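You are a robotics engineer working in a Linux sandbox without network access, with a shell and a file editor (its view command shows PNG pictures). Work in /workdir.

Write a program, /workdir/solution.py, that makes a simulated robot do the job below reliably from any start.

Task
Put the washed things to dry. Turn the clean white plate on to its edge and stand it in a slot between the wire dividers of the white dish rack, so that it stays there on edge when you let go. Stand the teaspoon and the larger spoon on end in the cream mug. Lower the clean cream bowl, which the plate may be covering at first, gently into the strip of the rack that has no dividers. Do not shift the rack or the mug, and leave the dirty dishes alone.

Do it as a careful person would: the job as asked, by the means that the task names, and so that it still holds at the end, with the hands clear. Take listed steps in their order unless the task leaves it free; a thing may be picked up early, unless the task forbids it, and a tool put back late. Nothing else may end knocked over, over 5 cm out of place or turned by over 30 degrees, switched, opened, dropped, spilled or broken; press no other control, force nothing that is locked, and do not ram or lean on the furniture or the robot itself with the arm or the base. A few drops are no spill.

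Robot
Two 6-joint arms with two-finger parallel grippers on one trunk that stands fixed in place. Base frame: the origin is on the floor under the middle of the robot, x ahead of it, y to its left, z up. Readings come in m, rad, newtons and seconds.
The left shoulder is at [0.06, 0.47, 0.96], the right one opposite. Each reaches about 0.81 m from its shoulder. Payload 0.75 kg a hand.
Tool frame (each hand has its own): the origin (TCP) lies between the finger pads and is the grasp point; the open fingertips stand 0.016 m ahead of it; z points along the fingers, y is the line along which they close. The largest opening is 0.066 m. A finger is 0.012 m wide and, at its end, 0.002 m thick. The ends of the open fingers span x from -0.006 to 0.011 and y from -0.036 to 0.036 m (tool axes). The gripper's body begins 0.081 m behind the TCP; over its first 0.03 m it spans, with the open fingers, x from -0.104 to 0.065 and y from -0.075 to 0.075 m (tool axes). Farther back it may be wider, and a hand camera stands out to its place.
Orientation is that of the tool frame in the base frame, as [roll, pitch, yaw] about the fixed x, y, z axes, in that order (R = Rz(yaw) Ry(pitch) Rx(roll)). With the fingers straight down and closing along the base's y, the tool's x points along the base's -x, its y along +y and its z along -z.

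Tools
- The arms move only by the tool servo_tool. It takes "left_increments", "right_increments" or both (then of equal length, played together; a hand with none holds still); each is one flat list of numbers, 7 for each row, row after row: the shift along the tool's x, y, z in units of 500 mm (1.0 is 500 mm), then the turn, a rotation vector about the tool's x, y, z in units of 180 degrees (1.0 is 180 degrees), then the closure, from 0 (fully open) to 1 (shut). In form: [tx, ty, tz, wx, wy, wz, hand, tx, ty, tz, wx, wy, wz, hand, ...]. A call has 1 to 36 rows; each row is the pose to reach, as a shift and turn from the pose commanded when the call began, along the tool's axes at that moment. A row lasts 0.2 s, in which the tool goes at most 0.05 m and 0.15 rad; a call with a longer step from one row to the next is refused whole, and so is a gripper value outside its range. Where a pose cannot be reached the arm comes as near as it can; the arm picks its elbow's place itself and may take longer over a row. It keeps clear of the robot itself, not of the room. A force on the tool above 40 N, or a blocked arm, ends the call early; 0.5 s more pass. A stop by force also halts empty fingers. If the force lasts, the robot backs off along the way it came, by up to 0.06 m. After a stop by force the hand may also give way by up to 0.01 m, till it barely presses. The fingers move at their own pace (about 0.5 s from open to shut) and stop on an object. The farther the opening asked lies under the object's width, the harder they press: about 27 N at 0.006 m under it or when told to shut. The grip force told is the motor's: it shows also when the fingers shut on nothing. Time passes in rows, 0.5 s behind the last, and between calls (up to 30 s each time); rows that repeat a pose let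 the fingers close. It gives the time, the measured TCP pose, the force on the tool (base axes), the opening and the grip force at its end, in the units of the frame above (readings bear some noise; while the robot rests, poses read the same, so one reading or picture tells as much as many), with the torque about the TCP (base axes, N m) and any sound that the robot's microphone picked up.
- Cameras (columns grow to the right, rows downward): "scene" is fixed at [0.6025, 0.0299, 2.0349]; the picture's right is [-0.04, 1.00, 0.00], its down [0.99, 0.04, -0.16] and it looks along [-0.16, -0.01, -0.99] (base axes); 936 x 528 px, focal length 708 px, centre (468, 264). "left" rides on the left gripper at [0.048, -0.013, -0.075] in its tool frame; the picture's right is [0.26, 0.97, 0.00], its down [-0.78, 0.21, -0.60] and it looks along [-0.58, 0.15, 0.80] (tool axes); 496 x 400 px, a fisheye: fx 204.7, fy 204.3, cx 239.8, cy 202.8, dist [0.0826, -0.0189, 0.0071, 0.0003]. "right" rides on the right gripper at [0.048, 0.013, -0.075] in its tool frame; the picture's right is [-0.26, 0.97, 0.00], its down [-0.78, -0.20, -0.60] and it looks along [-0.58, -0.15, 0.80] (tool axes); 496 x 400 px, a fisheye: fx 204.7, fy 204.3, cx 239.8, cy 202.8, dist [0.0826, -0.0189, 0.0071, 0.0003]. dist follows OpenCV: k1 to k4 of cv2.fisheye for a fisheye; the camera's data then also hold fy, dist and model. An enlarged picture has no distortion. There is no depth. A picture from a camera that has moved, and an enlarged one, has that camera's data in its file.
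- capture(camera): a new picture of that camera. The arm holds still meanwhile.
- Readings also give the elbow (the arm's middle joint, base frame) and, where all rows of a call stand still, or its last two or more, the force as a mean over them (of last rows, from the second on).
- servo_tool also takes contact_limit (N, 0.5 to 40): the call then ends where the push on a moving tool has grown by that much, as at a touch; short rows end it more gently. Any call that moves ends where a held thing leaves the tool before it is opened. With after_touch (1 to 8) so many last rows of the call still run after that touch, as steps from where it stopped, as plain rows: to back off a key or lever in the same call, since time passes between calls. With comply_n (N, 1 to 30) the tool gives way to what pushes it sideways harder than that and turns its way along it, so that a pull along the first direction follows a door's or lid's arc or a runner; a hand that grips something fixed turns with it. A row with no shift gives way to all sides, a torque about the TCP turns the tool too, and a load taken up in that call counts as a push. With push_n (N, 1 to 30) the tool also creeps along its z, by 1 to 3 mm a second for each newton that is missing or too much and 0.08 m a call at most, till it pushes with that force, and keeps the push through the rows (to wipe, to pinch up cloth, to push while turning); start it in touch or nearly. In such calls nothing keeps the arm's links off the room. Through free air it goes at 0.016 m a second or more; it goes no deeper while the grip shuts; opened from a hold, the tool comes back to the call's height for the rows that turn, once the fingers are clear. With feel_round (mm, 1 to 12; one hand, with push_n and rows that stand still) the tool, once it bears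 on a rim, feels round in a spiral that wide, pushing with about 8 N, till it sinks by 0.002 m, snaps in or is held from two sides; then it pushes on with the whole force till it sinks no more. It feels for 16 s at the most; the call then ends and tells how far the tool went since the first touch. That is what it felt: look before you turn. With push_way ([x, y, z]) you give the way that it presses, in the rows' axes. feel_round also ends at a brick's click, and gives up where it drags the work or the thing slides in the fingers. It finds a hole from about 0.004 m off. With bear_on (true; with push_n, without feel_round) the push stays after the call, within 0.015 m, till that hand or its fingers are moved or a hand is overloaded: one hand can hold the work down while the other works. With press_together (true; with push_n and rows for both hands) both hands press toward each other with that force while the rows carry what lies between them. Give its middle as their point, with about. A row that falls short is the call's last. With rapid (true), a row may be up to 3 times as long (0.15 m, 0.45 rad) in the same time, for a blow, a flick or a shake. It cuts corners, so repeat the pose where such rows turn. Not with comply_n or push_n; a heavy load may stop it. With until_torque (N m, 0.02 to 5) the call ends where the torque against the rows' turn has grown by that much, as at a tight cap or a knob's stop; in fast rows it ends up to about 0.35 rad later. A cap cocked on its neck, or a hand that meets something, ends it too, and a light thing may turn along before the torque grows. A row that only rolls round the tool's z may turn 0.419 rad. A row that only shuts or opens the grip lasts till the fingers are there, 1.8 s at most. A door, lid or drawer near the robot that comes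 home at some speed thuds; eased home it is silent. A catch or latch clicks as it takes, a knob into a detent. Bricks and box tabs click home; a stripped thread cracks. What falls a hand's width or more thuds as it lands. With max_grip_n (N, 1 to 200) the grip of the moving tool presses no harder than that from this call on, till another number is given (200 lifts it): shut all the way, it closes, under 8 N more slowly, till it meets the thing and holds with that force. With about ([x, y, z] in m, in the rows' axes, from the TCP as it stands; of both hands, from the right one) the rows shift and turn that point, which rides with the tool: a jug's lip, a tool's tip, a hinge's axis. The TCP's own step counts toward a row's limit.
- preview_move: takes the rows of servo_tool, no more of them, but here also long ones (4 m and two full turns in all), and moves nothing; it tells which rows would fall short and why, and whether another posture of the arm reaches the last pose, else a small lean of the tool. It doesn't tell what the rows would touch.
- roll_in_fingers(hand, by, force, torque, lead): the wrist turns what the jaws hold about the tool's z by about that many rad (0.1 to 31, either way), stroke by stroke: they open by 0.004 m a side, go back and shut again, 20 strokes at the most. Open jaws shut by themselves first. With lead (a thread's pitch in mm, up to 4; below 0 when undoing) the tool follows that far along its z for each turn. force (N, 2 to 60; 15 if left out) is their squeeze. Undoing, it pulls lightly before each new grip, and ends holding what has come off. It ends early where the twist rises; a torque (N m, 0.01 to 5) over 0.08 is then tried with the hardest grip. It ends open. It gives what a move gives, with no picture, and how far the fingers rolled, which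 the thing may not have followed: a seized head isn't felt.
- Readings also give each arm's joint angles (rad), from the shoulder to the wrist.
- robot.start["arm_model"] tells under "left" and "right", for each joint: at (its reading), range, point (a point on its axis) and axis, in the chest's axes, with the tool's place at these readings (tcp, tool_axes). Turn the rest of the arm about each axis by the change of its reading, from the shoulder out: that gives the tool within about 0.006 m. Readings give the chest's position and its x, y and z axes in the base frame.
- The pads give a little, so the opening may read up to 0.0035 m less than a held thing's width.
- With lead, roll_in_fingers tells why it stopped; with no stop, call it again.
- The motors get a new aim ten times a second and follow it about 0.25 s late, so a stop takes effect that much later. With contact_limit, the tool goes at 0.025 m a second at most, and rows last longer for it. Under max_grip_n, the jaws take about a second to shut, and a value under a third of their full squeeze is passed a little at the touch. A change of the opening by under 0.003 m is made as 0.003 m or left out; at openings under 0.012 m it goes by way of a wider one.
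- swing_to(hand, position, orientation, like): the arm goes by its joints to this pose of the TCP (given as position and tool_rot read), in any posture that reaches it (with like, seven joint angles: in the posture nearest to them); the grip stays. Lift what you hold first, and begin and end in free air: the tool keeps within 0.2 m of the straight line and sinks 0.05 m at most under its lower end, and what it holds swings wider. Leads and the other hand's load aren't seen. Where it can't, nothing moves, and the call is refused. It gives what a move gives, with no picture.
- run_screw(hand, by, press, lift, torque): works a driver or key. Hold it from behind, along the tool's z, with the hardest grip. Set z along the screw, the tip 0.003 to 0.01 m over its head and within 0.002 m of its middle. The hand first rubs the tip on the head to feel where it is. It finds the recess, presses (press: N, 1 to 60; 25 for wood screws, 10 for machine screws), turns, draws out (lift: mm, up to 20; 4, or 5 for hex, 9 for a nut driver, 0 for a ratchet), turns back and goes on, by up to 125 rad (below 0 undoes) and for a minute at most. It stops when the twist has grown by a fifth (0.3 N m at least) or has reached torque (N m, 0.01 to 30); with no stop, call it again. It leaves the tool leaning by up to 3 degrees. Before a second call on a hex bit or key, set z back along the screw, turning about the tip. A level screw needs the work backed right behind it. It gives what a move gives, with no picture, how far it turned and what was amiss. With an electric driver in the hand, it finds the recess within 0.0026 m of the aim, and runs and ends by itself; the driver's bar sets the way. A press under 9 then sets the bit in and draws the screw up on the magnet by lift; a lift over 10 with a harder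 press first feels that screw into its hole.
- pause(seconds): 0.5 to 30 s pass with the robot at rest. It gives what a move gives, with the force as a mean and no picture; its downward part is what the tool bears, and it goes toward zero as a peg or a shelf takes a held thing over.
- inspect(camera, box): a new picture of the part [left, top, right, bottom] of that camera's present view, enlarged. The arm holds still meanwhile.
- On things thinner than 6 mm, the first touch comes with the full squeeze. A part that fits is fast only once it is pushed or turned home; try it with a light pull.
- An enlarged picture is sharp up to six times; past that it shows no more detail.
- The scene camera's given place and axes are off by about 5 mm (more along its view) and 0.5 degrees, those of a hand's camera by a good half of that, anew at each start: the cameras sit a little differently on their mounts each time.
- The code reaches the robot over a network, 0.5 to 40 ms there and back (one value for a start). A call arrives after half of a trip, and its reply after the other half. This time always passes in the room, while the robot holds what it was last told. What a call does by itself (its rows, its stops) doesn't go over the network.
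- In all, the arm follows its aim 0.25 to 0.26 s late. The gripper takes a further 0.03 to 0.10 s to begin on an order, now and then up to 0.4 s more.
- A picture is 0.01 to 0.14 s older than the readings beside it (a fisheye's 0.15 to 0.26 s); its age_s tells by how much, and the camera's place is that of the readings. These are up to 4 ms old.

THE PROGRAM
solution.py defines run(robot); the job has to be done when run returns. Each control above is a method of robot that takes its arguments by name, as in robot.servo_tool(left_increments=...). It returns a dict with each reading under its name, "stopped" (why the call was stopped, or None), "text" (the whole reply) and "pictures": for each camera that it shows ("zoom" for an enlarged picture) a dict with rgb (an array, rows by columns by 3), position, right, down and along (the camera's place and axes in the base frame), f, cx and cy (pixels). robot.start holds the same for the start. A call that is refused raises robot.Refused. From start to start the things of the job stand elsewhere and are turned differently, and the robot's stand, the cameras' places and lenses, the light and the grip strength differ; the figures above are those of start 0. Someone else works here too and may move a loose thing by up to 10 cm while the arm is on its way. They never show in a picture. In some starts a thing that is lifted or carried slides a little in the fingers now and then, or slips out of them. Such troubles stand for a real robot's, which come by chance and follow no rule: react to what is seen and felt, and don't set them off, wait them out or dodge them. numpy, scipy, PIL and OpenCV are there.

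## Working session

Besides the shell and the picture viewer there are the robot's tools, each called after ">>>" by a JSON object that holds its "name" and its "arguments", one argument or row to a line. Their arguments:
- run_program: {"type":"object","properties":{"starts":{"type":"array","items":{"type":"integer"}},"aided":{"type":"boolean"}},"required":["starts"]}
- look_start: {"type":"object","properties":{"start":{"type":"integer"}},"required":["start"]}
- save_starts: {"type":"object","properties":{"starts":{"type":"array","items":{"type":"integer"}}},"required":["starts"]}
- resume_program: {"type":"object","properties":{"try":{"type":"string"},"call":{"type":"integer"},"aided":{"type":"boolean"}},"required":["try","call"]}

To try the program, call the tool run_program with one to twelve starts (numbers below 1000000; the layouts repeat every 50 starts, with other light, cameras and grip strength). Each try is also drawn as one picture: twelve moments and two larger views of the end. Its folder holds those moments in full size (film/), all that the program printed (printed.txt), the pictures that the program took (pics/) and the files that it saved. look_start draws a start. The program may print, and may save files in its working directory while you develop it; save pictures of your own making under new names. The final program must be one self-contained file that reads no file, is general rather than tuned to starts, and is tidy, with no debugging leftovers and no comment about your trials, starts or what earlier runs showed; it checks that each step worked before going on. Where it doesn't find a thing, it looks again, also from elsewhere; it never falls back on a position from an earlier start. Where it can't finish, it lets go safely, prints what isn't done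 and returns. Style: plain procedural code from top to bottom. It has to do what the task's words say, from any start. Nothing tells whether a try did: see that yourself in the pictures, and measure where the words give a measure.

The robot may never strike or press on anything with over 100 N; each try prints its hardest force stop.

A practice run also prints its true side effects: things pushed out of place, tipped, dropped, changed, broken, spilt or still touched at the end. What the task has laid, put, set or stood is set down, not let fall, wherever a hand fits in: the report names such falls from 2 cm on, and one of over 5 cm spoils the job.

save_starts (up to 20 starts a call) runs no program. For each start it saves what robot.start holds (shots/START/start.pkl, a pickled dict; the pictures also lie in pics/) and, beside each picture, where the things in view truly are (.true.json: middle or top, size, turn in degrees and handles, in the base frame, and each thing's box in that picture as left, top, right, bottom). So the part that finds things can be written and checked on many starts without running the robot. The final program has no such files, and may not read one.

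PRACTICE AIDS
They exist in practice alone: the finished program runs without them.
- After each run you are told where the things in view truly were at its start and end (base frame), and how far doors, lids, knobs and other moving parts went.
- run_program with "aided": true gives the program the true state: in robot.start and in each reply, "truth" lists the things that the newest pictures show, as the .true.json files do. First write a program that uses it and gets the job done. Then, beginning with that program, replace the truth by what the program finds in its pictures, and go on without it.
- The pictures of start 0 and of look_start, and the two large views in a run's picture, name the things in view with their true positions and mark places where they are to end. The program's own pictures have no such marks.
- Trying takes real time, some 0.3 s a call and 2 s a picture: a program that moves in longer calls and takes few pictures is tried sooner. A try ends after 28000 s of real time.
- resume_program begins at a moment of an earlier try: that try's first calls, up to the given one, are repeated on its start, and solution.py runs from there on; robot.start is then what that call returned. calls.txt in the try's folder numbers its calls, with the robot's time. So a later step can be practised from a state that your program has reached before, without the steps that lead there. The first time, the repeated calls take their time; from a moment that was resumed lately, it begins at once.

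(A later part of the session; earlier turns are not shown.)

```bash
cd /workdir && cat src/4_find.py
```

```text
# ---------------------------------------------------------------------------------- finding

# The heights at which a thing's frame is looked for, and the score from which it counts as seen.
HEIGHTS = {"plate": (COUNTER + 0.082, COUNTER + 0.02), "bowl": (COUNTER + 0.068,)}
SEEN = {"plate": 0.55, "bowl": 0.48, "mug": 0.45, "teaspoon": 0.34, "spoon": 0.37}
# How far a held thing may slide along and twist about the tool's axes, and then its own x.
SLIP = {"plate": (1e-4, 1e-4, 0.012, 0.2, 0.8, 0.04, 1e-4, 1e-4),
        "bowl": (0.01, 0.002, 0.012, 0.25, 0.5, 0.05, 1e-4, 1e-4),
        **dict.fromkeys(SPOON_SCALE, (0.005, 0.002, 0.008, 0.03, 1.5, 0.08, 0.035, 0.5))}
# Where a hand's camera looks at its side of the counter: ahead, outward and its two slants.
STATIONS = [(-0.1, 0.35, 0.25, 0), (-0.06, 0.35, 0.4, 0.45), (0.02, 0.35, 0.25, 0), (-0.06, 0.33, 0.4, -0.4),
            (-0.1, 0.5, 0.3, 0), (0.04, 0.48, 0.25, 0.2), (0.02, 0.28, 0.15, -0.2)]
STAR = np.vstack([np.eye(3), -np.eye(3)])


def calibrate_mount(arm, picture):
    """Where the hand's camera sits on the tool, from the outline of the open fingertips."""
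    flip = [1, -arm.outward, 1]
    near = [(.012, .042, -.002), (.0086, .033, .016), (-.0018, .033, .016), (-.0024, .0325, -.009)]
    far = [(.012, -.0419, -.0045), (.0083, -.033, .016), (-.0019, -.033, .016), (-.0066, -.0337, -.002)]
    tips = np.vstack([strokes(pair, 0.002) for tip in (near, far) for pair in zip(tip, tip[1:])]) * flip
    view = make_view(picture)
    view.image = 40 * np.log(view.image + 10)
    view.pose = np.linalg.inv(arm.read) @ view.pose
    view.pose[:3, 3] = np.array([0.0482, 0.0128, -0.0747]) * flip
    offset, _ = fit(partial(likeness, [view], [tips], 0.8), lambda step: shift(*step), [0.008, 0.008, 0.012], 6000)
    return np.linalg.inv(offset) @ view.pose


def enlarge(robot, camera, pose, points):
    """An enlarged view of what lies between these points, from a camera whose pose may be given."""
    whole = make_view(robot.start["pictures"][camera], pose)
    pixels = pixels_of(whole, points)
    size = np.array(whole.image.shape[1::-1])
    low = np.clip([pixels.real.min(), pixels.imag.min()], 0, size - 60)
    high = np.clip([pixels.real.max(), pixels.imag.max()], low + 60, size)
    reply = robot.inspect(camera=camera, box=[int(edge) for edge in (*low, *high)])
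    return make_view(reply["pictures"]["zoom"], pose)


def snapshot(arm):
    return make_view(arm.robot.capture(camera=arm.side)["pictures"][arm.side], true_pose(arm) @ arm.mount)


def close_up(arm, centre, radius):
    """A view through the hand's camera, enlarged round a point."""
    return enlarge(arm.robot, arm.side, true_pose(arm) @ arm.mount, centre + radius * STAR)


def scene_view(world, centre, radius):
    """A view through the scene camera, enlarged round a point."""
    return enlarge(world.robot, "scene", world.fixed_camera, centre + radius * STAR)


def settled(rack):
    """The rack's pose as seen from afar, set right by the fact that it stands on the counter.

    It stands level, or with a foot or two over the counter's edge and at most one foot in the air.
    """
    feet = np.sort(carry(rack, RACK_FEET)[:, Z])
    if feet[-1] - feet[0] < 0.013:
        return shift(*rack[:2, 3], COUNTER) @ turn(Z, np.arctan2(rack[Y, X], rack[X, X]))
    return shift(z=COUNTER - feet[-2]) @ rack


def fit_rack(view, guess, blur, reach):
    return fit(partial(likeness, [view], OUTLINES["rack"], blur), lambda step: nudge(guess, step.T),
               [reach] * 3 + [4 * reach] * 3, 4000, 100)


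def rack_guesses(view, middle, reach):
    """Likely poses of the rack, standing level or tipped over the counter's front edge."""
    guesses = []
    for roll, pitch in ((0, 0), (2.5, -4), (-2.5, -4)):
        tipping = shift(*middle) @ turn(X, roll * DEG) @ turn(Y, pitch * DEG) @ shift(*-middle)
        askew = make_view(view.picture, np.linalg.inv(tipping) @ view.pose)
        guesses += [tipping @ guess for guess in scan(askew, "rack", COUNTER, middle, reach)]
    return guesses + [guess @ turn(Z, np.pi) for guess in guesses[::4]]


def find_rack(world):
    """Looks for the rack with the scene camera, first between the arms and then all round."""
    for reach in (0.3, 0.45):
        corners = world.middle + [(x, y, z) for x in (-reach, reach) for y in (-0.1 - reach, 0.1 + reach)
                                  for z in (0, 0.13)]
        view = enlarge(world.robot, "scene", None, corners)
        guesses = rack_guesses(view, world.middle, reach) + [world.things.get("rack", shift(*world.middle))]
        pose, score = max((fit_rack(view, guess, 2, 0.03) for guess in guesses), key=lambda found: found[1])
        if score > 0.3:
            view = enlarge(world.robot, "scene", None, carry(pose, 1.1 * BALLS["rack"][:, :3]))
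            pose = fit_rack(view, pose, 1.5, 0.012)[0]
            world.things["rack"] = settled(pose)
            offset = (world.things["rack"] - pose) @ [0, 0, 0.08, 1]
            world.fixed_camera = shift(*offset[:3]) @ view.pose
            return
        for arm in world.arms:
            stand_by(world, arm)
    raise Trouble("the rack is not to be seen")


def stand_by(world, arm):
    """Takes a hand up and out of the way, to its own side."""
    look_over(world, arm, world.middle + [-0.04, 0.42 * arm.outward, 0], 0.4, (0.25, 0))


def glance(world, arm, reach=0.018, swing=0.045):
    """The hand camera's whole view. If that shows the rack, the arm's readings are corrected by it."""
    view, hand, rack = snapshot(arm), true_pose(arm), world.things["rack"]
    seen, score = fit(partial(likeness, [view], OUTLINES["rack"], 1.5),
                      lambda step: hand @ np.linalg.inv(nudge(hand, step.T)) @ rack,
                      [reach] * 3 + [swing] * 3, 12000, 100)
    view.shows_rack = score > (0.3 if arm.holds else 0.4)  # Shut fingers and their load hide much of it.
    if view.shows_rack:
        learn_error(arm, rack @ np.linalg.inv(seen) @ hand)
        view.pose = true_pose(arm) @ arm.mount
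    return view


def orient(world, arm):
    """Finds the error of an arm's readings from a view of the whole rack."""
    for ahead, outward in ((-0.05, 0.08), (-0.08, 0.14), (-0.02, 0.11)):
        look_over(world, arm, world.things["rack"][:3, 3] + [ahead, outward * arm.outward, 0.03], 0.4, (0.25, 0))
        if glance(world, arm, 0.028, 0.12).shows_rack:
            return stand_by(world, arm)
    raise Trouble(f"the {arm.side} camera does not show the rack")


def refine(score, name, guess, reach, rise=0.002):
    """The best scoring pose near a guess, at the same tilt, and its score."""
    spread = [reach, reach, rise if name in HEIGHTS else 1e-4, 8 * reach if name in SPOON_SCALE else 1e-4]
    tries = int(2e6 * reach * (2 * reach + 5 * rise))
    return fit(score, lambda step: shift(*step[:3]) @ guess @ turn(Z, step[3]), spread, tries, 25)


def locate_dish(views, name, guess):
    """The pose near a guess, at whatever tilt, on which several views agree best, and its score."""
    def score(poses):  # Seen on edge, a rim fits any straight line.
        return np.mean([agreement(view, OUTLINES[name][0], poses, 3) * np.minimum(4 * openness(view, poses), 1)
                        for view in views], 0)

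    return fit(score, lambda step: shift(*step[:3]) @ guess @ turn(X, step[3]) @ turn(Y, step[4]),
               [0.03, 0.03, 0.025, 0.45, 0.45], 20000, 100)


def locate_spoon(views, name, mug):
    """The pose of a spoon that leans in the mug on which several views agree best, and its score."""
    handle = OUTLINES[name][0]
    along = handle[:, 0, X] / SPOON_SCALE[name]
    parts = [handle[along < -0.06], handle[(along >= -0.06) & (along < -0.015)]]
    for view in views:
        overlook(view, OUTLINES["mug"][0], mug, 1.5)

    def leaning(step):
        spin, skew, lean, roll, rise = step
        on_rim = mug @ turn(Z, spin) @ shift(0.031, 0, 0.095) @ turn(Z, skew)
        return on_rim @ shift(-0.083 * np.tan(0.5 + lean), 0, rise - 0.081) @ on_end(name, 0.5 + lean, roll)

    def score(poses):  # Lines in the background fit some parts in some views, so the worse half counts.
        scores = [agreement(view, part, poses, 1.5) for view in views for part in parts]
        return np.sort(scores, 0)[:len(views)].mean(0)

    return fit(score, leaning, [4, 0.6, 0.25, 2.5, 0.008], 40000, 100)


def recognise(world, views, name, middle, unsure):
    """The pose of a thing on which two of the views agree best, or None. It mustn't lie in sure things."""
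    def is_free(pose):
        return crowding(world, world.arms[0], pose, BALLS[name], -0.001, ("counter", "room", *unsure)) == 0

    for view in views:
        mark_bare_counter(world, view)
    scores = [partial(spoon_likeness, view, name) if name in SPOON_SCALE else
              partial(likeness, [view], OUTLINES[name], 1.2) for view in views]
    guesses = [refine(score, name, guess, 0.008) for view, score in zip(views, scores)
               for height in HEIGHTS.get(name, [COUNTER]) for guess in scan(view, name, height, middle, 0.3)]
    guesses.sort(key=lambda guess: -guess[1])
    best, least = None, SEEN[name]
    for pose, value in guesses:
        if value > least and is_free(pose):
            fits = [refine(score, name, pose, 0.008) for score in scores]
            doubted = any(length(difference(pose, other)[:3]) < 0.02 for other in world.not_seen_at[name])
            value = np.sort([value for _, value in fits])[-2:].mean() - 0.06 * doubted
            if value > least:
                best, least, best_fits = pose, value, fits
    if best is None and name in HEIGHTS:
        askew = [locate_dish(views, name, pose) for pose, _ in guesses[:6]]
        return max((found for found in askew if found[1] > 0.35 and is_free(found[0])),
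                   key=lambda found: found[1], default=[None])[0]
    if best is not None and name == "mug":
        spins = turn(Z, np.arange(0, 360, 3) * DEG)
        votes = sum(value * agreement(view, MUG_HANDLE, pose @ spins) for view, (pose, value) in zip(views, best_fits))
        return best @ spins[votes.argmax()]
    return best


def find(world, arm, name):
    """Looks for a thing, and for its neighbours, from ever more places."""
    names = ("plate", "bowl") if name in HEIGHTS else ("mug", "spoon", "teaspoon")
    names = [other for other in names if other == name or other not in (*world.placed, arm.holds)]
    views = world.survey = []
    for ahead, outward, *slant in STATIONS:
        target = world.middle + [ahead, outward * arm.outward, 0.01]
        look_over(world, arm, target, 0.4, (slant[0], -arm.outward * slant[1]))
        glance(world, arm)
        views.append(close_up(arm, target + [0.04, 0, 0], 0.21))
        if len(views) in (3, 5, 7):
            unsure = {*names, *world.placed}
            for other in names:
                pose = recognise(world, views, other, world.middle + [0, 0.4 * arm.outward, 0], unsure)
                if pose is not None:
                    world.things[other] = pose
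                    unsure.remove(other)
            if name not in unsure and "mug" not in unsure:
                world.known |= set(names) - unsure
                if name in HEIGHTS:
                    world.left_limit = world.things[name][Y, 3] + 0.19
                return
    raise Trouble(f"the {name if name in unsure else 'mug'} is not to be seen")


def sight(world, view, name, reach):
    """Tells if a view from nearby shows a thing within reach of where it was, and notes where exactly."""
    rise = reach if name in HEIGHTS else 0.002  # The size of a dish's rim shows its height.
    pose, score = refine(partial(likeness, [view], OUTLINES[name], 1.0), name, world.things[name], reach, rise)
    if score < (0.5 + 14 * reach) * SEEN[name]:  # A wider search finds better chance matches.
        world.not_seen_at[name].append(world.things[name])
        return False
    world.things[name] = pose
    return True


def fit_grip(name, hand, grip, width, pairs, own, reach):
    """The hand's pose and the grip that best explain two outside cameras' views and the hand's own."""
    outline, pads = OUTLINES[name], hand @ shift(z=0.01)
    spread = np.r_[[reach] * 3, SLIP[name]]
    if name in SPOON_SCALE:
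        spread[-1] = 0.5 if width > 0.003 else 2  # A handle that has rolled lies flat between the pads.
        pairs = [(change_in(old, new, hand), change_in(new, old, hand)) for old, new in pairs]
    else:
        pairs = [[difference_of(view, *pair) for view in pair] for pair in pairs]

    def poses_for(step):
        held = pads @ nudge(np.eye(4), step[3:9].T) @ shift(z=-0.01) @ grip
        held = held @ shift(step[9], 0, 0.007) @ turn(X, step[10]) @ shift(z=-0.007)
        return np.array([held, shift(*step[:3]) @ held])

    def score(poses):
        if name in SPOON_SCALE:  # A camera whose view is blocked has no say.
            outside = sum(excess(cover(pair, name, poses[1])) for pair in pairs)
            return outside / 2 + 0.3 * agreement(own, outline[0], poses[0], 1.5)
        outside = sum(likeness(pair, outline, 3 if name == "plate" else 1.5, poses[1]) for pair in pairs)
        return (outside + likeness([own], outline, 1.5, poses[0])) / 3

    fits = [fit(score, poses_for, spread, 12000, 150, 0.1 if name in SPOON_SCALE else 0.03)]
    if name in SPOON_SCALE:  # A wide swing between the pads is rare, and has to explain the views clearly better.
        spread[7] = 0.25
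        fits.append(fit(score, poses_for, spread, 12000, 150, 0.1))
    (held, seen), value = fits[0] if fits[0][1] > fits[-1][1] + 0.05 else fits[-1]
    return seen @ np.linalg.inv(held) @ hand, np.linalg.inv(hand) @ held, value


def measure_grip(world, arm, helper, reach, least):
    """Finds how the held thing has slid or twisted between the pads, and where it truly hangs.

    Two cameras see it before and after a short move; the difference hides the background.
    """
    start = true_pose(arm)
    centre = (start @ arm.grip)[:3, 3] + [0, 0, 0.01]
    before = close_up(helper, centre, 0.14), scene_view(world, centre, 0.14)
    across = np.cross(centre - true_pose(helper)[:3, 3], [0, 0, 1])
    aside = shift(*np.outer(across / length(across), [0.04, -0.04])[:2], 0.02) @ start
    cost = crowding(world, arm, aside, outer_balls(arm), 0.04) + posture_cost(world, arm, [aside])
    slide(arm, aside[cost.argmin()])
    after = close_up(helper, centre, 0.14), scene_view(world, centre, 0.14)
    hand = true_pose(arm)
    for view in before:
        view.pose = hand @ np.linalg.inv(start) @ view.pose
    own = snapshot(arm) if arm.holds == "plate" else close_up(arm, (hand @ arm.grip)[:3, 3], 0.1)
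    hand, grip, score = fit_grip(arm.holds, hand, arm.first_grip, arm.width, list(zip(before, after)), own, reach)
    if score > least:
        arm.grip = grip
        learn_error(arm, hand)
    return score > least
```

```bash
cd /workdir && cat src/5_job.py; cat dev/diag.py; cat dev/build.py
```

```text
# ---------------------------------------------------------------------------------- the job

def helper_of(world, arm):
    return world.arms[arm is world.arms[0]]


def pinches(arm):
    return arm.opening == 0 and 0.0008 < arm.width < 0.016


def shortfall(arm, goal):
    return goal[:3, 3] - true_pose(arm)[:3, 3]


def pick(world, arm, name, may_detour):
    """Takes a thing and lifts it. Gives the spot on which it has to be laid first, if any."""
    for _ in range(3):
        (choice, spot), expected = plan_grip(world, arm, name, may_detour), world.things[name]
        arm.opening = WIDEST
        travel(world, arm, way_to_grip(name, expected, choice)[0])
        if not sight(world, glance(world, arm), name, 0.018):
            raise Trouble(f"the {name} is not where it was")
        if length(difference(world.things[name], expected)[:3]) < 0.012:
            break
    arm.retreat = true_pose(arm)
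    set_grip(arm, OPENING[name])
    slide(arm, way_to_grip(name, world.things[name], choice)[1])
    if not sight(world, snapshot(arm), name, 0.008):
        raise Trouble(f"the {name} has been moved")
    way = way_to_grip(name, world.things[name], choice)
    if name in SPOON_SCALE:
        creep(arm, [way[2] @ shift(z=-0.012), way[2], shift(z=-0.008) @ way[2]], 2, 14)
    else:
        creep(arm, [way[2] @ shift(z=-0.015), way[2]], 4, 4)
    if length(shortfall(arm, way[2])) > 0.014:
        raise Trouble(f"the hand was held up on its way to the {name}")
    set_grip(arm, 0)
    if not pinches(arm) or name in SPOON_SCALE and arm.width < 0.003:
        raise Trouble(f"the fingers did not get a good hold of the {name}")
    arm.holds, arm.retreat = name, way[4]
    arm.grip = arm.first_grip = np.linalg.inv(grip_on(name, choice))
    if name == "plate" and "bowl" not in world.known and world.things[name][Z, 3] > COUNTER + 0.06:
        world.things["bowl"] = shift(z=-0.014) @ world.things[name]  # That is what it has been lying on.
    creep(arm, way[3:4], 7)
    slide(arm, way[4])
    arm.retreat = None
    return spot


def watch(world, helper, centre):
    """Brings the free hand's camera to bear on a point, from its own side. Tells if it sees the rack."""
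    look_over(world, helper, centre, 0.5, (RANDOM.uniform(0.2, 0.4), -helper.outward))
    return glance(world, helper).shows_rack


def line_up(world, arm, name):
    """Brings the held thing over its place, checks how it hangs, and gives the way down."""
    helper = helper_of(world, arm)
    if name in SPOON_SCALE:
        look_over(world, arm, world.things["mug"][:3, 3] + [0, 0, 0.095], 0.26, (0.5, 0))
        if not sight(world, glance(world, arm), "mug", 0.018):
            find(world, arm, "mug")
    for least in (0.3, 0.3, 0.2, 0.2):  # If a camera's view stays blocked, a weaker match has to do.
        choice, cost = choose(partial(rest_cost, world, arm, name, arm.grip), REST_RANGE[name])
        if cost > 0.1:
            raise Trouble(f"there is no room to put the {name} in")
        over = way_to_rest(world, name, choice)[0]
        tool = over @ np.linalg.inv(arm.grip)
        travel(world, arm, tool)
        shown = watch(world, helper, over[:3, 3]), glance(world, arm).shows_rack
        if not any(shown) and name in HEIGHTS:
            stand_by(world, helper)
            stand_by(world, arm)
            find_rack(world)
            raise Trouble("the rack was not seen in its place")
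        if measure_grip(world, arm, helper, 0.005 if all(shown) else 0.015, least):
            choice, price = choose(partial(rest_cost_from, world, arm, name, tool), REST_RANGE[name])
            if price < cost + 0.012:
                return way_to_rest(world, name, choice)
        stand_by(world, helper)
    raise Trouble(f"the {name} could not be lined up")


def let_go(world, arm):
    """Opens the fingers round what has been set down, and draws them back."""
    name, hand = arm.holds, true_pose(arm)
    way = shift(z=[0.035, 0.07]) @ hand if name == "bowl" else hand @ shift(z=[-0.035, -0.07])
    arm.holds, arm.retreat, world.things[name] = None, way[1], hand @ arm.grip
    set_grip(arm, RELEASE[name])
    creep(arm, way[:1], 7)
    slide(arm, way[1], 0.012)
    arm.retreat = None


def put(world, arm, name):
    """Sets the held thing down in its place."""
    tools = line_up(world, arm, name) @ np.linalg.inv(arm.grip)
    arm.retreat = tools[0]
    beyond = [] if name in SPOON_SCALE else [shift(z=-0.006) @ tools[-1]]
    creep(arm, [*tools, *beyond], 4, 15, 0.003)
    if length(shortfall(arm, tools[-1])) > 0.018:
        raise Trouble(f"the {name} did not go right down")
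    let_go(world, arm)


def is_in_rack(world, arm, name):
    """Looks at a dish that has been set down, with both hands' cameras."""
    for each in world.arms:
        stand_by(world, each)
    find_rack(world)  # It may have rocked under the load.
    helper, centre = helper_of(world, arm), world.things[name][:3, 3]
    look_over(world, arm, centre, 0.33, (RANDOM.uniform(0.2, 0.4), -0.5 * arm.outward))
    watch(world, helper, centre)
    glance(world, arm)
    pose, score = locate_dish([close_up(camera, centre, 0.12) for camera in (arm, helper)], name, world.things[name])
    if score < 0.2:
        return False
    world.things[name] = pose
    world.known.add(name)
    inside = np.linalg.inv(world.things["rack"]) @ pose
    across, along, height = inside[:3, 3]
    if name == "plate":
        return abs(inside[Y, Z]) > 0.9 and height < 0.14 and DIVIDERS[0] - 0.01 < along < DIVIDERS[-1] + 0.01
    return inside[Z, Z] > 0.9 and height < 0.11 and across < -0.05


def is_in_mug(world, arm, name):
    """Looks from three sides for a spoon's handle that leans on the mug's rim."""
    mug, views = world.things["mug"], []
    centre = mug[:3, 3] + [0, 0, 0.115]
    for ahead, outward in ((0.25, 0.8), (0.7, 0), (0.25, -0.8)):
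        look_over(world, arm, centre, 0.28, (ahead + RANDOM.uniform(-0.1, 0.1), -outward * arm.outward))
        view = close_up(arm, centre, 0.11)
        seen, _ = fit(partial(likeness, [view], OUTLINES["mug"], 1.2), lambda step: shift(*step) @ mug, [0.025] * 3, 12000)
        view.pose = mug @ np.linalg.inv(seen) @ view.pose
        views.append(view)
    pose, score = locate_spoon(views, name, mug)
    if score > 0.32:
        world.things[name] = pose
    return score > 0.32


def is_in_place(world, arm, name):
    return is_in_rack(world, arm, name) if name in HEIGHTS else is_in_mug(world, arm, name)


def is_by_its_place(world, name):
    """Tells if a thing was last known to be in or over the rack or the mug."""
    place = "rack" if name in HEIGHTS else "mug"
    if not {name, place} <= set(world.things):
        return False
    x, y, _ = (np.linalg.inv(world.things[place]) @ world.things[name])[:3, 3]
    return abs(x) < 0.15 and abs(y) < 0.2 if place == "rack" else np.hypot(x, y) < 0.06


def back_off(world, arm, name):
    """After trouble, takes the hand back out."""
    if arm.holds and not pinches(arm):
        arm.holds, world.things[name] = None, true_pose(arm) @ arm.grip
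    if not arm.holds:
        set_grip(arm, OPENING[name])
    if arm.retreat is not None:
        goal, arm.retreat = arm.retreat, None
        slide(arm, goal, 0.012)


def set_down(world, arm, spot):
    """Lays the held thing on a spot of the counter, or back where it was taken from.

    A spoon that has twisted between the pads twists back as it touches, so the hand does not follow it.
    """
    tool = spot @ np.linalg.inv(arm.first_grip if arm.holds in SPOON_SCALE else arm.grip)
    travel(world, arm, shift(z=0.07) @ tool)
    arm.retreat = shift(z=0.07) @ tool
    creep(arm, [shift(z=0.02) @ tool, shift(z=-0.004) @ tool], 3, 10)
    let_go(world, arm)


def attempt(step, world, *arguments):
    """Runs a step and gives what it gives, or None after trouble."""
    try:
        return step(world, *arguments)
    except (Trouble, world.robot.Refused) as trouble:
        print("Trouble:", trouble)
        return None


def move_to_place(world, arm, name):
    """One go at a thing, from wherever the last one ended. Tells if the thing is in its place."""
    stand_by(world, helper_of(world, arm))
    if not arm.holds:
        if is_by_its_place(world, name):
            if is_in_place(world, arm, name):
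                return True
            stand_by(world, helper_of(world, arm))
        if name not in world.known:
            find(world, arm, name)
        spot = pick(world, arm, name, True)
        if spot is not None:
            set_down(world, arm, spot)
            pick(world, arm, name, False)
    put(world, arm, name)
    return is_in_place(world, arm, name)


def put_to_dry(world, arm, name):
    """Has several goes at a thing. If it won't go in from one grip, it is put back and taken anew."""
    for go in range(1, 10):
        if arm.holds not in (None, name):
            return
        if attempt(move_to_place, world, arm, name):
            world.placed.append(name)
            return
        world.known.discard(name)
        attempt(back_off, world, arm, name)
        if arm.holds and go % 3 == 0:
            attempt(set_down, world, arm, world.things[name])
            attempt(back_off, world, arm, name)


def make_arm(robot, side, outward):
    arm = SimpleNamespace(robot=robot, side=side, outward=outward, shoulder=np.array([0.06, 0.47 * outward, 0.96]),
                          error=NO_ERROR, opening=WIDEST, holds=None, grip=None, first_grip=None, retreat=None)
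    take_reading(arm, robot.start)
    arm.aim, arm.mount = arm.read, calibrate_mount(arm, robot.start["pictures"][side])
    return arm


def get_bearings(world):
    find_rack(world)
    world.middle = np.r_[world.things["rack"][:2, 3], COUNTER]
    for arm in world.arms:
        orient(world, arm)
    return True


def run(robot):
    left, right = make_arm(robot, "left", 1), make_arm(robot, "right", -1)
    world = SimpleNamespace(robot=robot, arms=[left, right], things={}, known=set(), placed=[], survey=[],
                            not_seen_at={name: [] for name in SEEN}, middle=np.array([0.42, 0, COUNTER]),
                            left_limit=0.58)
    steps = [(left, "plate"), (right, "teaspoon"), (right, "spoon"), (left, "bowl")]
    if any(attempt(get_bearings, world) for _ in range(2)):
        for arm, name in steps:
            put_to_dry(world, arm, name)
    for arm in world.arms:
        attempt(stand_by, world, arm)
    undone = [name for _, name in steps if name not in world.placed]
    print("Not put to dry: " + ", ".join(undone) if undone else "All four things are put to dry.")


# ---- dev wrapper
import sys; sys.path.insert(0,'/workdir/dev')
import hook, logs
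np.set_printoptions(suppress=True,linewidth=200)
W=[]; NM={'plate':'side plate','bowl':'cereal bowl'}
def _chain(n=3):
    f=sys._getframe(2); out=[]
    while f and len(out)<n:
        k=f.f_code.co_name
        if k not in('g','attempt','<listcomp>','<genexpr>','<lambda>') and k[0]!='_': out.append(k)
        f=f.f_back
    return '<'.join(out)
def _wrap(name,after=None,before=None):
    f=globals()[name]
    def g(*a,**k):
        b=before(*a) if before else None; r=f(*a,**k)
        if after: after(r,b,*a)
        return r
    globals()[name]=g
def _t(): return '%d'%(len(hook.LOG))
def _pic(arm):
    hook.note(_chain(4).split('<',0)[0],read=arm.read,hand=true_pose(arm),error=arm.error.copy(),mount=arm.mount,holds=arm.holds,grip=arm.grip,things=dict(W[0].things)); return hook.LOG[-1]
def _truth(name):
    for e in hook.LOG[::-1][:12]:
        t=logs.named(e.get('reply',{}).get('truth')).get(NM.get(name,name))
        if t: return t
def _fix():
    for e in hook.LOG[::-1]:
        s=logs.named(e.get('reply',{}).get('truth')).get('strip')
        if s:
            r=W[0].things['rack']; return shift(*s['top'][:2],.9)@turn(Z,(s['yaw']+90)*DEG)@shift(.083)@np.linalg.inv(shift(*r[:2,3],.9)@turn(Z,np.arctan2(r[1,0],r[0,0])))
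def _err(name,P):
    t=_truth(name); F=_fix()
    if not t or F is None or 'centre' not in t: return ''
    c=(F@P@{'plate':shift(z=-.01),'bowl':shift(z=-.034),'spoon':shift(z=.009),'teaspoon':shift(z=.007),'mug':shift(.019,0,.0475)}[name])[:3,3]
    return 'err %s'%((c-t['centre'])*1000).round().astype(int)
SC=[0]
_wrap('fit',lambda r,b,*a:SC.__setitem__(0,r[1]))
_wrap('find_rack',lambda r,b,w:print(_t(),'rack %.2f'%SC[0],w.things['rack'][:3,3].round(3),(w.things['rack'][2,:2]/DEG).round(1)),lambda w:W.append(w))
def _g(r,b,w,arm,*a):
    b['hand0']=b['hand']; b['hand']=true_pose(arm); d=difference(b['hand'],b['hand0']); b['score']=SC[0]
    print(_t(),'  glance',arm.side[0],b['tag'].split('<')[0],'%.2f'%SC[0],*(['%.0fmm %.1fdeg'%(length(d[:3])*1000,length(d[3:])/DEG)] if r.shows_rack else []))
_wrap('glance',_g,lambda w,arm,*a:_pic(arm))
_snapshot=snapshot
def snapshot(arm):
    if _chain(1)!='glance': _pic(arm)
    return _snapshot(arm)
_wrap('close_up',None,lambda arm,*a:_pic(arm))
_refine=refine; RF=[]
def refine(*a):
    o=_refine(*a); RF.append(o); return o
def _rec(P,b,w,views,name,mid,uns):
    near=lambda p:P is not None and length(difference(p,P)[:2])<.02 and (name not in SPOON_SCALE or abs(difference(p,P)[5])<.3)
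    print(_t(),' recognise',name,len(views),'best %.2f other %.2f'%(max([s for p,s in RF if near(p)]+[0]),max([s for p,s in RF if not near(p)]+[0])),*([P[:3,3].round(3),'tilt %.0f'%(np.arccos(min(1,P[2,2]))/DEG),_err(name,P)] if P is not None else ['NONE']),*(['askew %.2f'%max(LD)] if LD else []))
LD=[]; _wrap('locate_dish',lambda r,*a:LD.append(r[1]))
_wrap('recognise',_rec,lambda *a:(RF.clear(),LD.clear()))
_wrap('sight',lambda r,b,w,v,n,_:print(_t(),' sight',n,'%.2f'%RF[-1][1],r,(difference(w.things[n],b)[:3]*1000).round(),'%.0fdeg'%(length(difference(w.things[n],b)[3:])/DEG),_err(n,w.things[n])),lambda w,v,n,_:w.things[n])
_wrap('choose',lambda r,b,cost,*rg:print(_t(),'choose %.3f'%r[1],r[0].round(2)))
def _m(r,b,w,arm,h,reach,least):
    d=difference(arm.grip@np.linalg.inv(b[0]),np.eye(4)); print(_t(),' grip',arm.holds,'%.2f'%SC[0],(d[:3]*1000).round(),(d[3:]/DEG).round(),'hand',(difference(true_pose(arm),FG[0])[:3]*1000).round(),_err(arm.holds,true_pose(arm)@arm.grip))
_wrap('measure_grip',_m,lambda w,arm,h,r,l:(arm.grip,))
FG=[0]
def _fg(name,hand,grip,width,pairs,own,reach):
    FG[0]=hand; hook.note('fit_grip',thing=name,hand_pose=hand,grip=grip,pairs=[[(v.picture,v.pose) for v in p] for p in pairs],own=(own.picture,own.pose),reach=reach,width=width,true=_truth(name),rack=W[0].things['rack'])
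_wrap('fit_grip',None,_fg)
_wrap('shortfall',lambda r,b,*a:print(_t(),' short',_chain(1),(r*1000).round(),'w',a[0].width))
def _p(r,b,w,arm,n):
    t=_truth(n) or {}; print(_t(),'IN PLACE' if r else 'NOT IN PLACE',n,'%.2f'%SC[0],_err(n,w.things[n]),'true',t.get('centre'),t.get('tilt'))
_wrap('is_in_place',_p)
def _ls(r,b,views,name,mug):
    hook.note('locate_spoon',thing=name,views=[(v.picture,v.pose) for v in views],mug=mug,true=_truth(name),rack=W[0].things['rack'])
    if name=='teaspoon': k=SC[0]; print(_t(),' aslarge %.2f'%_locate_spoon(views,'spoon',mug)[1]); SC[0]=k
_locate_spoon=locate_spoon; _wrap('locate_spoon',_ls)
def _pr(r,b,w,arm,goal):
    J=r[-1]; T=forward(arm,J,arm.error)[1]; h=crowding(w,arm,T,outer_balls(arm),0)+strain(w,arm,J)+2*load_strain(arm.holds,arm.grip,T)
    if h>.015: print(_t(),' HAZARD %.3f'%h,_chain(3))
_wrap('plan_route',_pr)
_take=take_reading
def take_reading(arm,reply):
    _take(arm,reply)
    if arm.holds and hook.LOG[-1]['name']=='servo_tool': hook.LOG[-1]['held']=(arm.holds,true_pose(arm),arm.grip,_chain(5))
_main=run
def _run(robot):
    try: _main(robot)
    finally: hook.note('fix',fix=_fix())
run=hook.wrap(_run)
import sys,importlib.util
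ORDER=['1_base','0_shapes','2_plan','2b_moves','3_see','4_find','5_job']
import os
def source(): return ''.join(open(f'/workdir/src/{n}.py').read() for n in ORDER if os.path.exists(f'/workdir/src/{n}.py'))
def module():
    open('/tmp/prog.py','w').write(source()); sp=importlib.util.spec_from_file_location('prog','/tmp/prog.py'); m=importlib.util.module_from_spec(sp); sp.loader.exec_module(m); return m
if __name__=='__main__':
    open('/workdir/solution.py','w').write(source()+''.join(open(f'/workdir/dev/{n}.py').read() for n in sys.argv[1:]))
```

```bash
cd /workdir && cp -r src src_old5 && python3 dev/build.py diag
```

```text
(no output)
```

>>> {"name": "run_program", "arguments": {
  "starts": [61,65,75,59,80,72],
  "aided": true
}}

```text
start 61: the program ran to its end; ended at 557 s after 242 calls; force stops 0; side effects: side plate is still touched; picture: runs/032_start61/film.png
truly, at the start (base frame, m): side plate middle [0.46, 0.33, 0.972], turned -90.0 degrees; dish rack top [0.376, 0.097, 0.913], turned 0.0 degrees; teaspoon middle [0.309, -0.33, 0.907], turned -14.0 degrees; spoon middle [0.309, -0.395, 0.909], turned -180.0 degrees; dish rack top [0.416, -0.034, 0.915], turned 0.0 degrees; spray bottle trigger middle [0.364, 0.611, 1.125], turned to -0.0 degrees (shut 0.0, open 20.0); spray bottle middle [0.4, 0.605, 1.035], turned -10.0 degrees; mug middle [0.508, -0.36, 0.947], turned -81.0 degrees; kitchen scale tare button middle [0.299, 0.715, 0.919], slid to -0.0 (shut 0.0, open 0.002); kitchen scale middle [0.385, 0.77, 0.909], turned -90.0 degrees; front ring knob middle [0.613, -0.409, 0.913], turned to 0.0 degrees (shut 0.0, open 270.0); kettle switch middle [0.596, 0.668, 0.938], turned to 0.0 degrees (shut 0.0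, open 14.0); dish cloth middle [0.39, -0.797, 0.904], its own corners [[0.253, -0.68, 0.903], [0.267, -0.931, 0.904], [0.526, -0.917, 0.905], [0.509, -0.661, 0.903]], 100% lying open; back ring knob middle [0.613, -0.289, 0.913], turned to 0.0 degrees (shut 0.0, open 270.0)
truly, at the end (base frame, m): side plate middle [0.525, 0.098, 1.11], turned 90.0 degrees; dish rack top [0.376, 0.097, 0.913], turned 0.0 degrees; teaspoon middle [0.309, -0.33, 0.907], turned -14.0 degrees; drying mug top [0.505, -0.342, 0.907], turned -81.0 degrees; spoon middle [0.309, -0.395, 0.909], turned -180.0 degrees; cereal bowl middle [0.46, 0.33, 0.934], turned -90.0 degrees; dish rack top [0.416, -0.034, 0.915], turned 0.0 degrees; dish rack middle [0.414, 0.049, 0.953], turned 0.0 degrees; mug middle [0.508, -0.36, 0.947], turned -81.0 degrees; front ring knob middle [0.613, -0.409, 0.913], turned to 0.0 degrees (shut 0.0, open 270.0); back ring knob middle [0.613, -0.289, 0.913], turned to 0.0 degrees (shut 0.0, open 270.0); top drawer middle [0.487, 0.097, 0.771], slid to 0.0 (shut 0.0, open 0.475)
truly, parts that move: spray bottle trigger turns from 0 (shut) to 20 (open) degrees: -0 at the start, -0 to -0 on the way, -0 at the end; kitchen scale tare button slides from 0 (shut) to 2 (open) mm: -0 at the start, -0 to -0 on the way, -0 at the end; front ring knob turns from 0 (shut) to 270 (open) degrees: 0 at the start, 0 to 0 on the way, 0 at the end; kettle switch turns from 0 (shut) to 14 (open) degrees: 0 at the start, 0 to 0 on the way, 0 at the end; back ring knob turns from 0 (shut) to 270 (open) degrees: 0 at the start, 0 to 0 on the way, 0 at the end; dishwasher program dial turns from 0 (shut) to 240 (open) degrees: 0 at the start, 0 to 0 on the way, 0 at the end; kettle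 lid turns from 0 (shut) to 82 (open) degrees: -0 at the start, -0 to -0 on the way, -0 at the end; top drawer slides from 0 (shut) to 475 (open) mm: 0 at the start, 0 to 0 on the way, 0 at the end

start 65: the program ran to its end; ended at 733 s after 554 calls; force stops 0; side effects: none; picture: runs/032_start65/film.png
truly, at the start (base frame, m): side plate middle [0.46, 0.38, 0.972], turned -90.0 degrees; dish rack top [0.448, 0.04, 0.924], turned -90.0 degrees; teaspoon middle [0.357, -0.255, 0.907], turned 8.0 degrees; spoon middle [0.309, -0.345, 0.909], turned -180.0 degrees; dish rack top [0.317, 0.0, 0.924], turned -90.0 degrees; spray bottle middle [0.4, 0.655, 1.035], turned -10.0 degrees; mug middle [0.476, -0.436, 0.947], turned -96.0 degrees; kitchen scale tare button middle [0.299, 0.765, 0.919], slid to -0.0 (shut 0.0, open 0.002); dish cloth middle [0.39, -0.747, 0.904], its own corners [[0.253, -0.63, 0.903], [0.267, -0.881, 0.904], [0.526, -0.867, 0.905], [0.509, -0.611, 0.903]], 100% lying open; front ring knob middle [0.613, -0.359, 0.913], turned to 0.0 degrees (shut 0.0, open 270.0); kitchen scale middle [0.385, 0.82, 0.909], turned -90.0 degrees
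truly, at the end (base frame, m): side plate middle [0.448, 0.116, 1.02], turned -8.0 degrees; dish rack top [0.448, 0.039, 0.924], turned -90.0 degrees; teaspoon middle [0.489, -0.414, 0.965], turned -119.0 degrees; drying mug top [0.478, -0.418, 0.907], turned -96.0 degrees; spoon middle [0.485, -0.444, 0.983], turned 111.0 degrees; cereal bowl middle [0.324, -0.056, 0.958], turned 177.0 degrees; dish rack top [0.317, -0.001, 0.924], turned -90.0 degrees; mug middle [0.476, -0.436, 0.947], turned -96.0 degrees; spray bottle middle [0.4, 0.655, 1.035], turned -10.0 degrees; front ring knob middle [0.613, -0.359, 0.913], turned to 0.0 degrees (shut 0.0, open 270.0); dishwasher program dial middle [0.263, -0.413, 0.782], turned to 0.0 degrees (shut 0.0, open 240.0)
truly, parts that move: kitchen scale tare button slides from 0 (shut) to 2 (open) mm: -0 at the start, -0 to -0 on the way, -0 at the end; front ring knob turns from 0 (shut) to 270 (open) degrees: 0 at the start, 0 to 0 on the way, 0 at the end; dishwasher program dial turns from 0 (shut) to 240 (open) degrees: 0 at the start, 0 to 0 on the way, 0 at the end; spray bottle trigger turns from 0 (shut) to 20 (open) degrees: -0 at the start, -0 to -0 on the way, -0 at the end; back ring knob turns from 0 (shut) to 270 (open) degrees: 0 at the start, 0 to 0 on the way, 0 at the end; top drawer slides from 0 (shut) to 475 (open) mm: 0 at the start, 0 to 0 on the way, 0 at the end; second drawer slides from 0 (shut) to 475 (open) mm: 0 at the start, 0 to 0 on the way, 0 at the end; kettle switch turns from 0 (shut) to 14 (open) degrees: 0 at the start, 0 to 0 on the way, 0 at the end

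start 75: the program ran to its end; ended at 830 s after 622 calls; force stops 0; side effects: none; picture: runs/032_start75/film.png
truly, at the start (base frame, m): side plate middle [0.46, 0.38, 0.972], turned -90.0 degrees; dish rack top [0.346, -0.027, 0.919], turned 84.0 degrees; teaspoon middle [0.37, -0.32, 0.907], turned -180.0 degrees; drying mug top [0.48, -0.3, 0.907], turned -90.0 degrees; spoon middle [0.309, -0.345, 0.909], turned -180.0 degrees; dish rack top [0.481, -0.001, 0.93], turned 84.0 degrees; spray bottle trigger middle [0.364, 0.661, 1.125], turned to -0.0 degrees (shut 0.0, open 20.0); spray bottle middle [0.4, 0.655, 1.035], turned -10.0 degrees; mug middle [0.48, -0.318, 0.947], turned -90.0 degrees; kitchen scale tare button middle [0.299, 0.765, 0.919], slid to -0.0 (shut 0.0, open 0.002); dish cloth middle [0.39, -0.747, 0.904], its own corners [[0.253, -0.63, 0.903], [0.267, -0.881, 0.904], [0.526, -0.867, 0.905], [0.509, -0.611, 0.903]], 100% lying open; front ring knob middle [0.613, -0.359, 0.913], turned to 0.0 degrees (shut 0.0, open 270.0); kitchen scale middle [0.385, 0.82, 0.909], turned -90.0 degrees; kettle switch middle [0.596, 0.718, 0.938], turned to 0.0 degrees (shut 0.0, open 14.0)
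truly, at the end (base frame, m): side plate middle [0.347, -0.023, 1.022], turned -6.0 degrees; dish rack top [0.348, -0.026, 0.924], turned 84.0 degrees; teaspoon middle [0.487, -0.279, 0.969], turned -56.0 degrees; drying mug top [0.48, -0.3, 0.907], turned -90.0 degrees; spoon middle [0.506, -0.309, 0.983], turned 171.0 degrees; cereal bowl middle [0.489, 0.122, 0.958], turned -102.0 degrees; dish rack top [0.483, 0.0, 0.924], turned 84.0 degrees; spray bottle trigger middle [0.364, 0.661, 1.125], turned to -0.0 degrees (shut 0.0, open 20.0); spray bottle middle [0.4, 0.655, 1.035], turned -10.0 degrees; mug middle [0.48, -0.318, 0.947], turned -90.0 degrees; front ring knob middle [0.613, -0.359, 0.913], turned to 0.0 degrees (shut 0.0, open 270.0)
truly, parts that move: spray bottle trigger turns from 0 (shut) to 20 (open) degrees: -0 at the start, -0 to -0 on the way, -0 at the end; kitchen scale tare button slides from 0 (shut) to 2 (open) mm: -0 at the start, -0 to -0 on the way, -0 at the end; front ring knob turns from 0 (shut) to 270 (open) degrees: 0 at the start, 0 to 0 on the way, 0 at the end; kettle switch turns from 0 (shut) to 14 (open) degrees: 0 at the start, 0 to 0 on the way, 0 at the end; dishwasher program dial turns from 0 (shut) to 240 (open) degrees: 0 at the start, 0 to 0 on the way, 0 at the end; back ring knob turns from 0 (shut) to 270 (open) degrees: 0 at the start, 0 to 0 on the way, 0 at the end; top drawer slides from 0 (shut) to 475 (open) mm: 0 at the start, 0 to 0 on the way, 0 at the end; second drawer slides from 0 (shut) to 475 (open) mm: 0 at the start, 0 to 0 on the way, 0 at the end

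start 59: the program ran to its end; ended at 757 s after 580 calls; force stops 0; side effects: none; picture: runs/032_start59/film.png
truly, at the start (base frame, m): side plate middle [0.56, 0.38, 0.972], turned -90.0 degrees; dish rack top [0.548, 0.04, 0.924], turned -90.0 degrees; teaspoon middle [0.578, -0.284, 0.907], turned -138.0 degrees; drying mug top [0.613, -0.39, 0.907], turned -95.0 degrees; spoon middle [0.409, -0.345, 0.909], turned -180.0 degrees; cereal bowl middle [0.56, 0.38, 0.934], turned -90.0 degrees; dish rack top [0.417, 0.0, 0.924], turned -90.0 degrees; spray bottle trigger middle [0.464, 0.661, 1.125], turned to -0.0 degrees (shut 0.0, open 20.0); spray bottle middle [0.5, 0.655, 1.035], turned -10.0 degrees; dishwasher program dial middle [0.363, -0.413, 0.782], turned to 0.0 degrees (shut 0.0, open 240.0); mug middle [0.611, -0.408, 0.947], turned -95.0 degrees; kitchen scale tare button middle [0.399, 0.765, 0.919], slid to -0.0 (shut 0.0, open 0.002); dish cloth middle [0.49, -0.747, 0.904], its own corners [[0.353, -0.63, 0.903], [0.367, -0.881, 0.904], [0.626, -0.867, 0.905], [0.609, -0.611, 0.903]], 100% lying open
truly, at the end (base frame, m): side plate middle [0.554, 0.141, 1.02], turned -8.0 degrees; dish rack top [0.548, 0.033, 0.924], turned -90.0 degrees; teaspoon middle [0.62, -0.365, 0.974], turned -74.0 degrees; drying mug top [0.613, -0.39, 0.907], turned -95.0 degrees; spoon middle [0.639, -0.392, 0.983], turned -178.0 degrees; cereal bowl middle [0.422, -0.029, 0.958], turned 178.0 degrees; dish rack top [0.416, -0.006, 0.924], turned -90.0 degrees; spray bottle middle [0.5, 0.655, 1.035], turned -10.0 degrees; mug middle [0.611, -0.408, 0.947], turned -95.0 degrees; front ring knob middle [0.713, -0.359, 0.913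], turned to 0.0 degrees (shut 0.0, open 270.0); dishwasher program dial middle [0.363, -0.413, 0.782], turned to 0.0 degrees (shut 0.0, open 240.0)
truly, parts that move: spray bottle trigger turns from 0 (shut) to 20 (open) degrees: -0 at the start, -0 to -0 on the way, -0 at the end; dishwasher program dial turns from 0 (shut) to 240 (open) degrees: 0 at the start, 0 to 0 on the way, 0 at the end; kitchen scale tare button slides from 0 (shut) to 2 (open) mm: -0 at the start, -0 to -0 on the way, -0 at the end; front ring knob turns from 0 (shut) to 270 (open) degrees: 0 at the start, 0 to 0 on the way, 0 at the end; top drawer slides from 0 (shut) to 475 (open) mm: 0 at the start, 0 to 0 on the way, 0 at the end; kettle switch turns from 0 (shut) to 14 (open) degrees: 0 at the start, 0 to 0 on the way, 0 at the end; second drawer slides from 0 (shut) to 475 (open) mm: 0 at the start, 0 to 0 on the way, 0 at the end; back ring knob turns from 0 (shut) to 270 (open) degrees: 0 at the start, 0 to 0 on the way, 0 at the end

start 80: the program ran to its end; ended at 1247 s after 766 calls; force stops 0; side effects: none; picture: runs/032_start80/film.png
truly, at the start (base frame, m): side plate middle [0.51, 0.33, 0.972], turned -90.0 degrees; dish rack top [0.498, -0.01, 0.924], turned -90.0 degrees; teaspoon middle [0.463, -0.325, 0.907], turned -162.0 degrees; drying mug top [0.533, -0.448, 0.907], turned -74.0 degrees; spoon middle [0.359, -0.395, 0.909], turned -180.0 degrees; dish rack top [0.367, -0.05, 0.924], turned -90.0 degrees; spray bottle middle [0.45, 0.605, 1.035], turned -10.0 degrees; mug middle [0.538, -0.465, 0.947], turned -74.0 degrees; kitchen scale tare button middle [0.349, 0.715, 0.919], slid to -0.0 (shut 0.0, open 0.002); dishwasher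 program dial middle [0.313, -0.463, 0.782], turned to 0.0 degrees (shut 0.0, open 240.0); kitchen scale middle [0.435, 0.77, 0.909], turned -90.0 degrees; dish cloth middle [0.44, -0.797, 0.904], its own corners [[0.303, -0.68, 0.903], [0.317, -0.931, 0.904], [0.576, -0.917, 0.905], [0.559, -0.661, 0.903]], 100% lying open; front ring knob middle [0.663, -0.409, 0.913], turned to 0.0 degrees (shut 0.0, open 270.0)
truly, at the end (base frame, m): side plate middle [0.499, 0.096, 1.02], turned -7.0 degrees; dish rack top [0.498, -0.011, 0.924], turned -90.0 degrees; teaspoon middle [0.399, -0.273, 0.907], turned -159.0 degrees; drying mug top [0.533, -0.448, 0.907], turned -74.0 degrees; spoon middle [0.558, -0.458, 0.983], turned 155.0 degrees; cereal bowl middle [0.373, -0.082, 0.958], turned -176.0 degrees; dish rack top [0.367, -0.051, 0.924], turned -90.0 degrees; spray bottle trigger middle [0.414, 0.611, 1.125], turned to -0.0 degrees (shut 0.0, open 20.0); mug middle [0.538, -0.465, 0.947], turned -74.0 degrees; spray bottle middle [0.45, 0.605, 1.035], turned -10.0 degrees; front ring knob middle [0.663, -0.409, 0.913], turned to 0.0 degrees (shut 0.0, open 270.0); dishwasher program dial middle [0.313, -0.463, 0.782], turned to 0.0 degrees (shut 0.0, open 240.0)
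truly, parts that move: kitchen scale tare button slides from 0 (shut) to 2 (open) mm: -0 at the start, -0 to -0 on the way, -0 at the end; dishwasher program dial turns from 0 (shut) to 240 (open) degrees: 0 at the start, 0 to 0 on the way, 0 at the end; front ring knob turns from 0 (shut) to 270 (open) degrees: 0 at the start, 0 to 0 on the way, 0 at the end; spray bottle trigger turns from 0 (shut) to 20 (open) degrees: -0 at the start, -0 to -0 on the way, -0 at the end; back ring knob turns from 0 (shut) to 270 (open) degrees: 0 at the start, 0 to 0 on the way, 0 at the end; top drawer slides from 0 (shut) to 475 (open) mm: 0 at the start, 0 to 0 on the way, 0 at the end; second drawer slides from 0 (shut) to 475 (open) mm: 0 at the start, 0 to 0 on the way, 0 at the end; kettle switch turns from 0 (shut) to 14 (open) degrees: 0 at the start, 0 to 0 on the way, 0 at the end

start 72: the program ran to its end; ended at 776 s after 578 calls; force stops 0; side effects: none; picture: runs/032_start72/film.png
truly, at the start (base frame, m): side plate middle [0.46, 0.43, 0.972], turned -90.0 degrees; dish rack top [0.448, 0.09, 0.924], turned -90.0 degrees; teaspoon middle [0.344, -0.192, 0.907], turned 178.0 degrees; spoon middle [0.309, -0.295, 0.909], turned -180.0 degrees; cereal bowl middle [0.46, 0.43, 0.934], turned -90.0 degrees; dish rack top [0.317, 0.05, 0.924], turned -90.0 degrees; mug middle [0.493, -0.356, 0.947], turned 114.0 degrees; dish rack middle [0.4, 0.05, 0.963], turned -90.0 degrees; dish cloth middle [0.39, -0.697, 0.904], its own corners [[0.253, -0.58, 0.903], [0.267, -0.831, 0.904], [0.526, -0.817, 0.905], [0.509, -0.561, 0.903]], 100% lying open
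truly, at the end (base frame, m): side plate middle [0.452, 0.162, 1.02], turned -9.0 degrees; dish rack top [0.445, 0.085, 0.924], turned -91.0 degrees; teaspoon middle [0.508, -0.35, 0.971], turned -122.0 degrees; drying mug top [0.5, -0.372, 0.907], turned 114.0 degrees; spoon middle [0.486, -0.349, 0.983], turned -65.0 degrees; cereal bowl middle [0.317, -0.081, 0.958], turned 179.0 degrees; dish rack top [0.313, 0.047, 0.924], turned -91.0 degrees; spray bottle trigger middle [0.364, 0.711, 1.125], turned to -0.0 degrees (shut 0.0, open 20.0); mug middle [0.493, -0.356, 0.947], turned 114.0 degrees; spray bottle middle [0.4, 0.705, 1.035], turned -10.0 degrees; front ring knob middle [0.613, -0.309, 0.913], turned to 0.0 degrees (shut 0.0, open 270.0)
truly, parts that move: dishwasher program dial turns from 0 (shut) to 240 (open) degrees: 0 at the start, 0 to 0 on the way, 0 at the end; front ring knob turns from 0 (shut) to 270 (open) degrees: 0 at the start, 0 to 0 on the way, 0 at the end; spray bottle trigger turns from 0 (shut) to 20 (open) degrees: -0 at the start, -0 to -0 on the way, -0 at the end; back ring knob turns from 0 (shut) to 270 (open) degrees: 0 at the start, 0 to 0 on the way, 0 at the end; kitchen scale tare button slides from 0 (shut) to 2 (open) mm: -0 at the start, -0 to -0 on the way, -0 at the end; top drawer slides from 0 (shut) to 475 (open) mm: 0 at the start, 0 to 0 on the way, 0 at the end; second drawer slides from 0 (shut) to 475 (open) mm: 0 at the start, 0 to 0 on the way, 0 at the end; kettle switch turns from 0 (shut) to 14 (open) degrees: 0 at the start, 0 to 0 on the way, 0 at the end
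```

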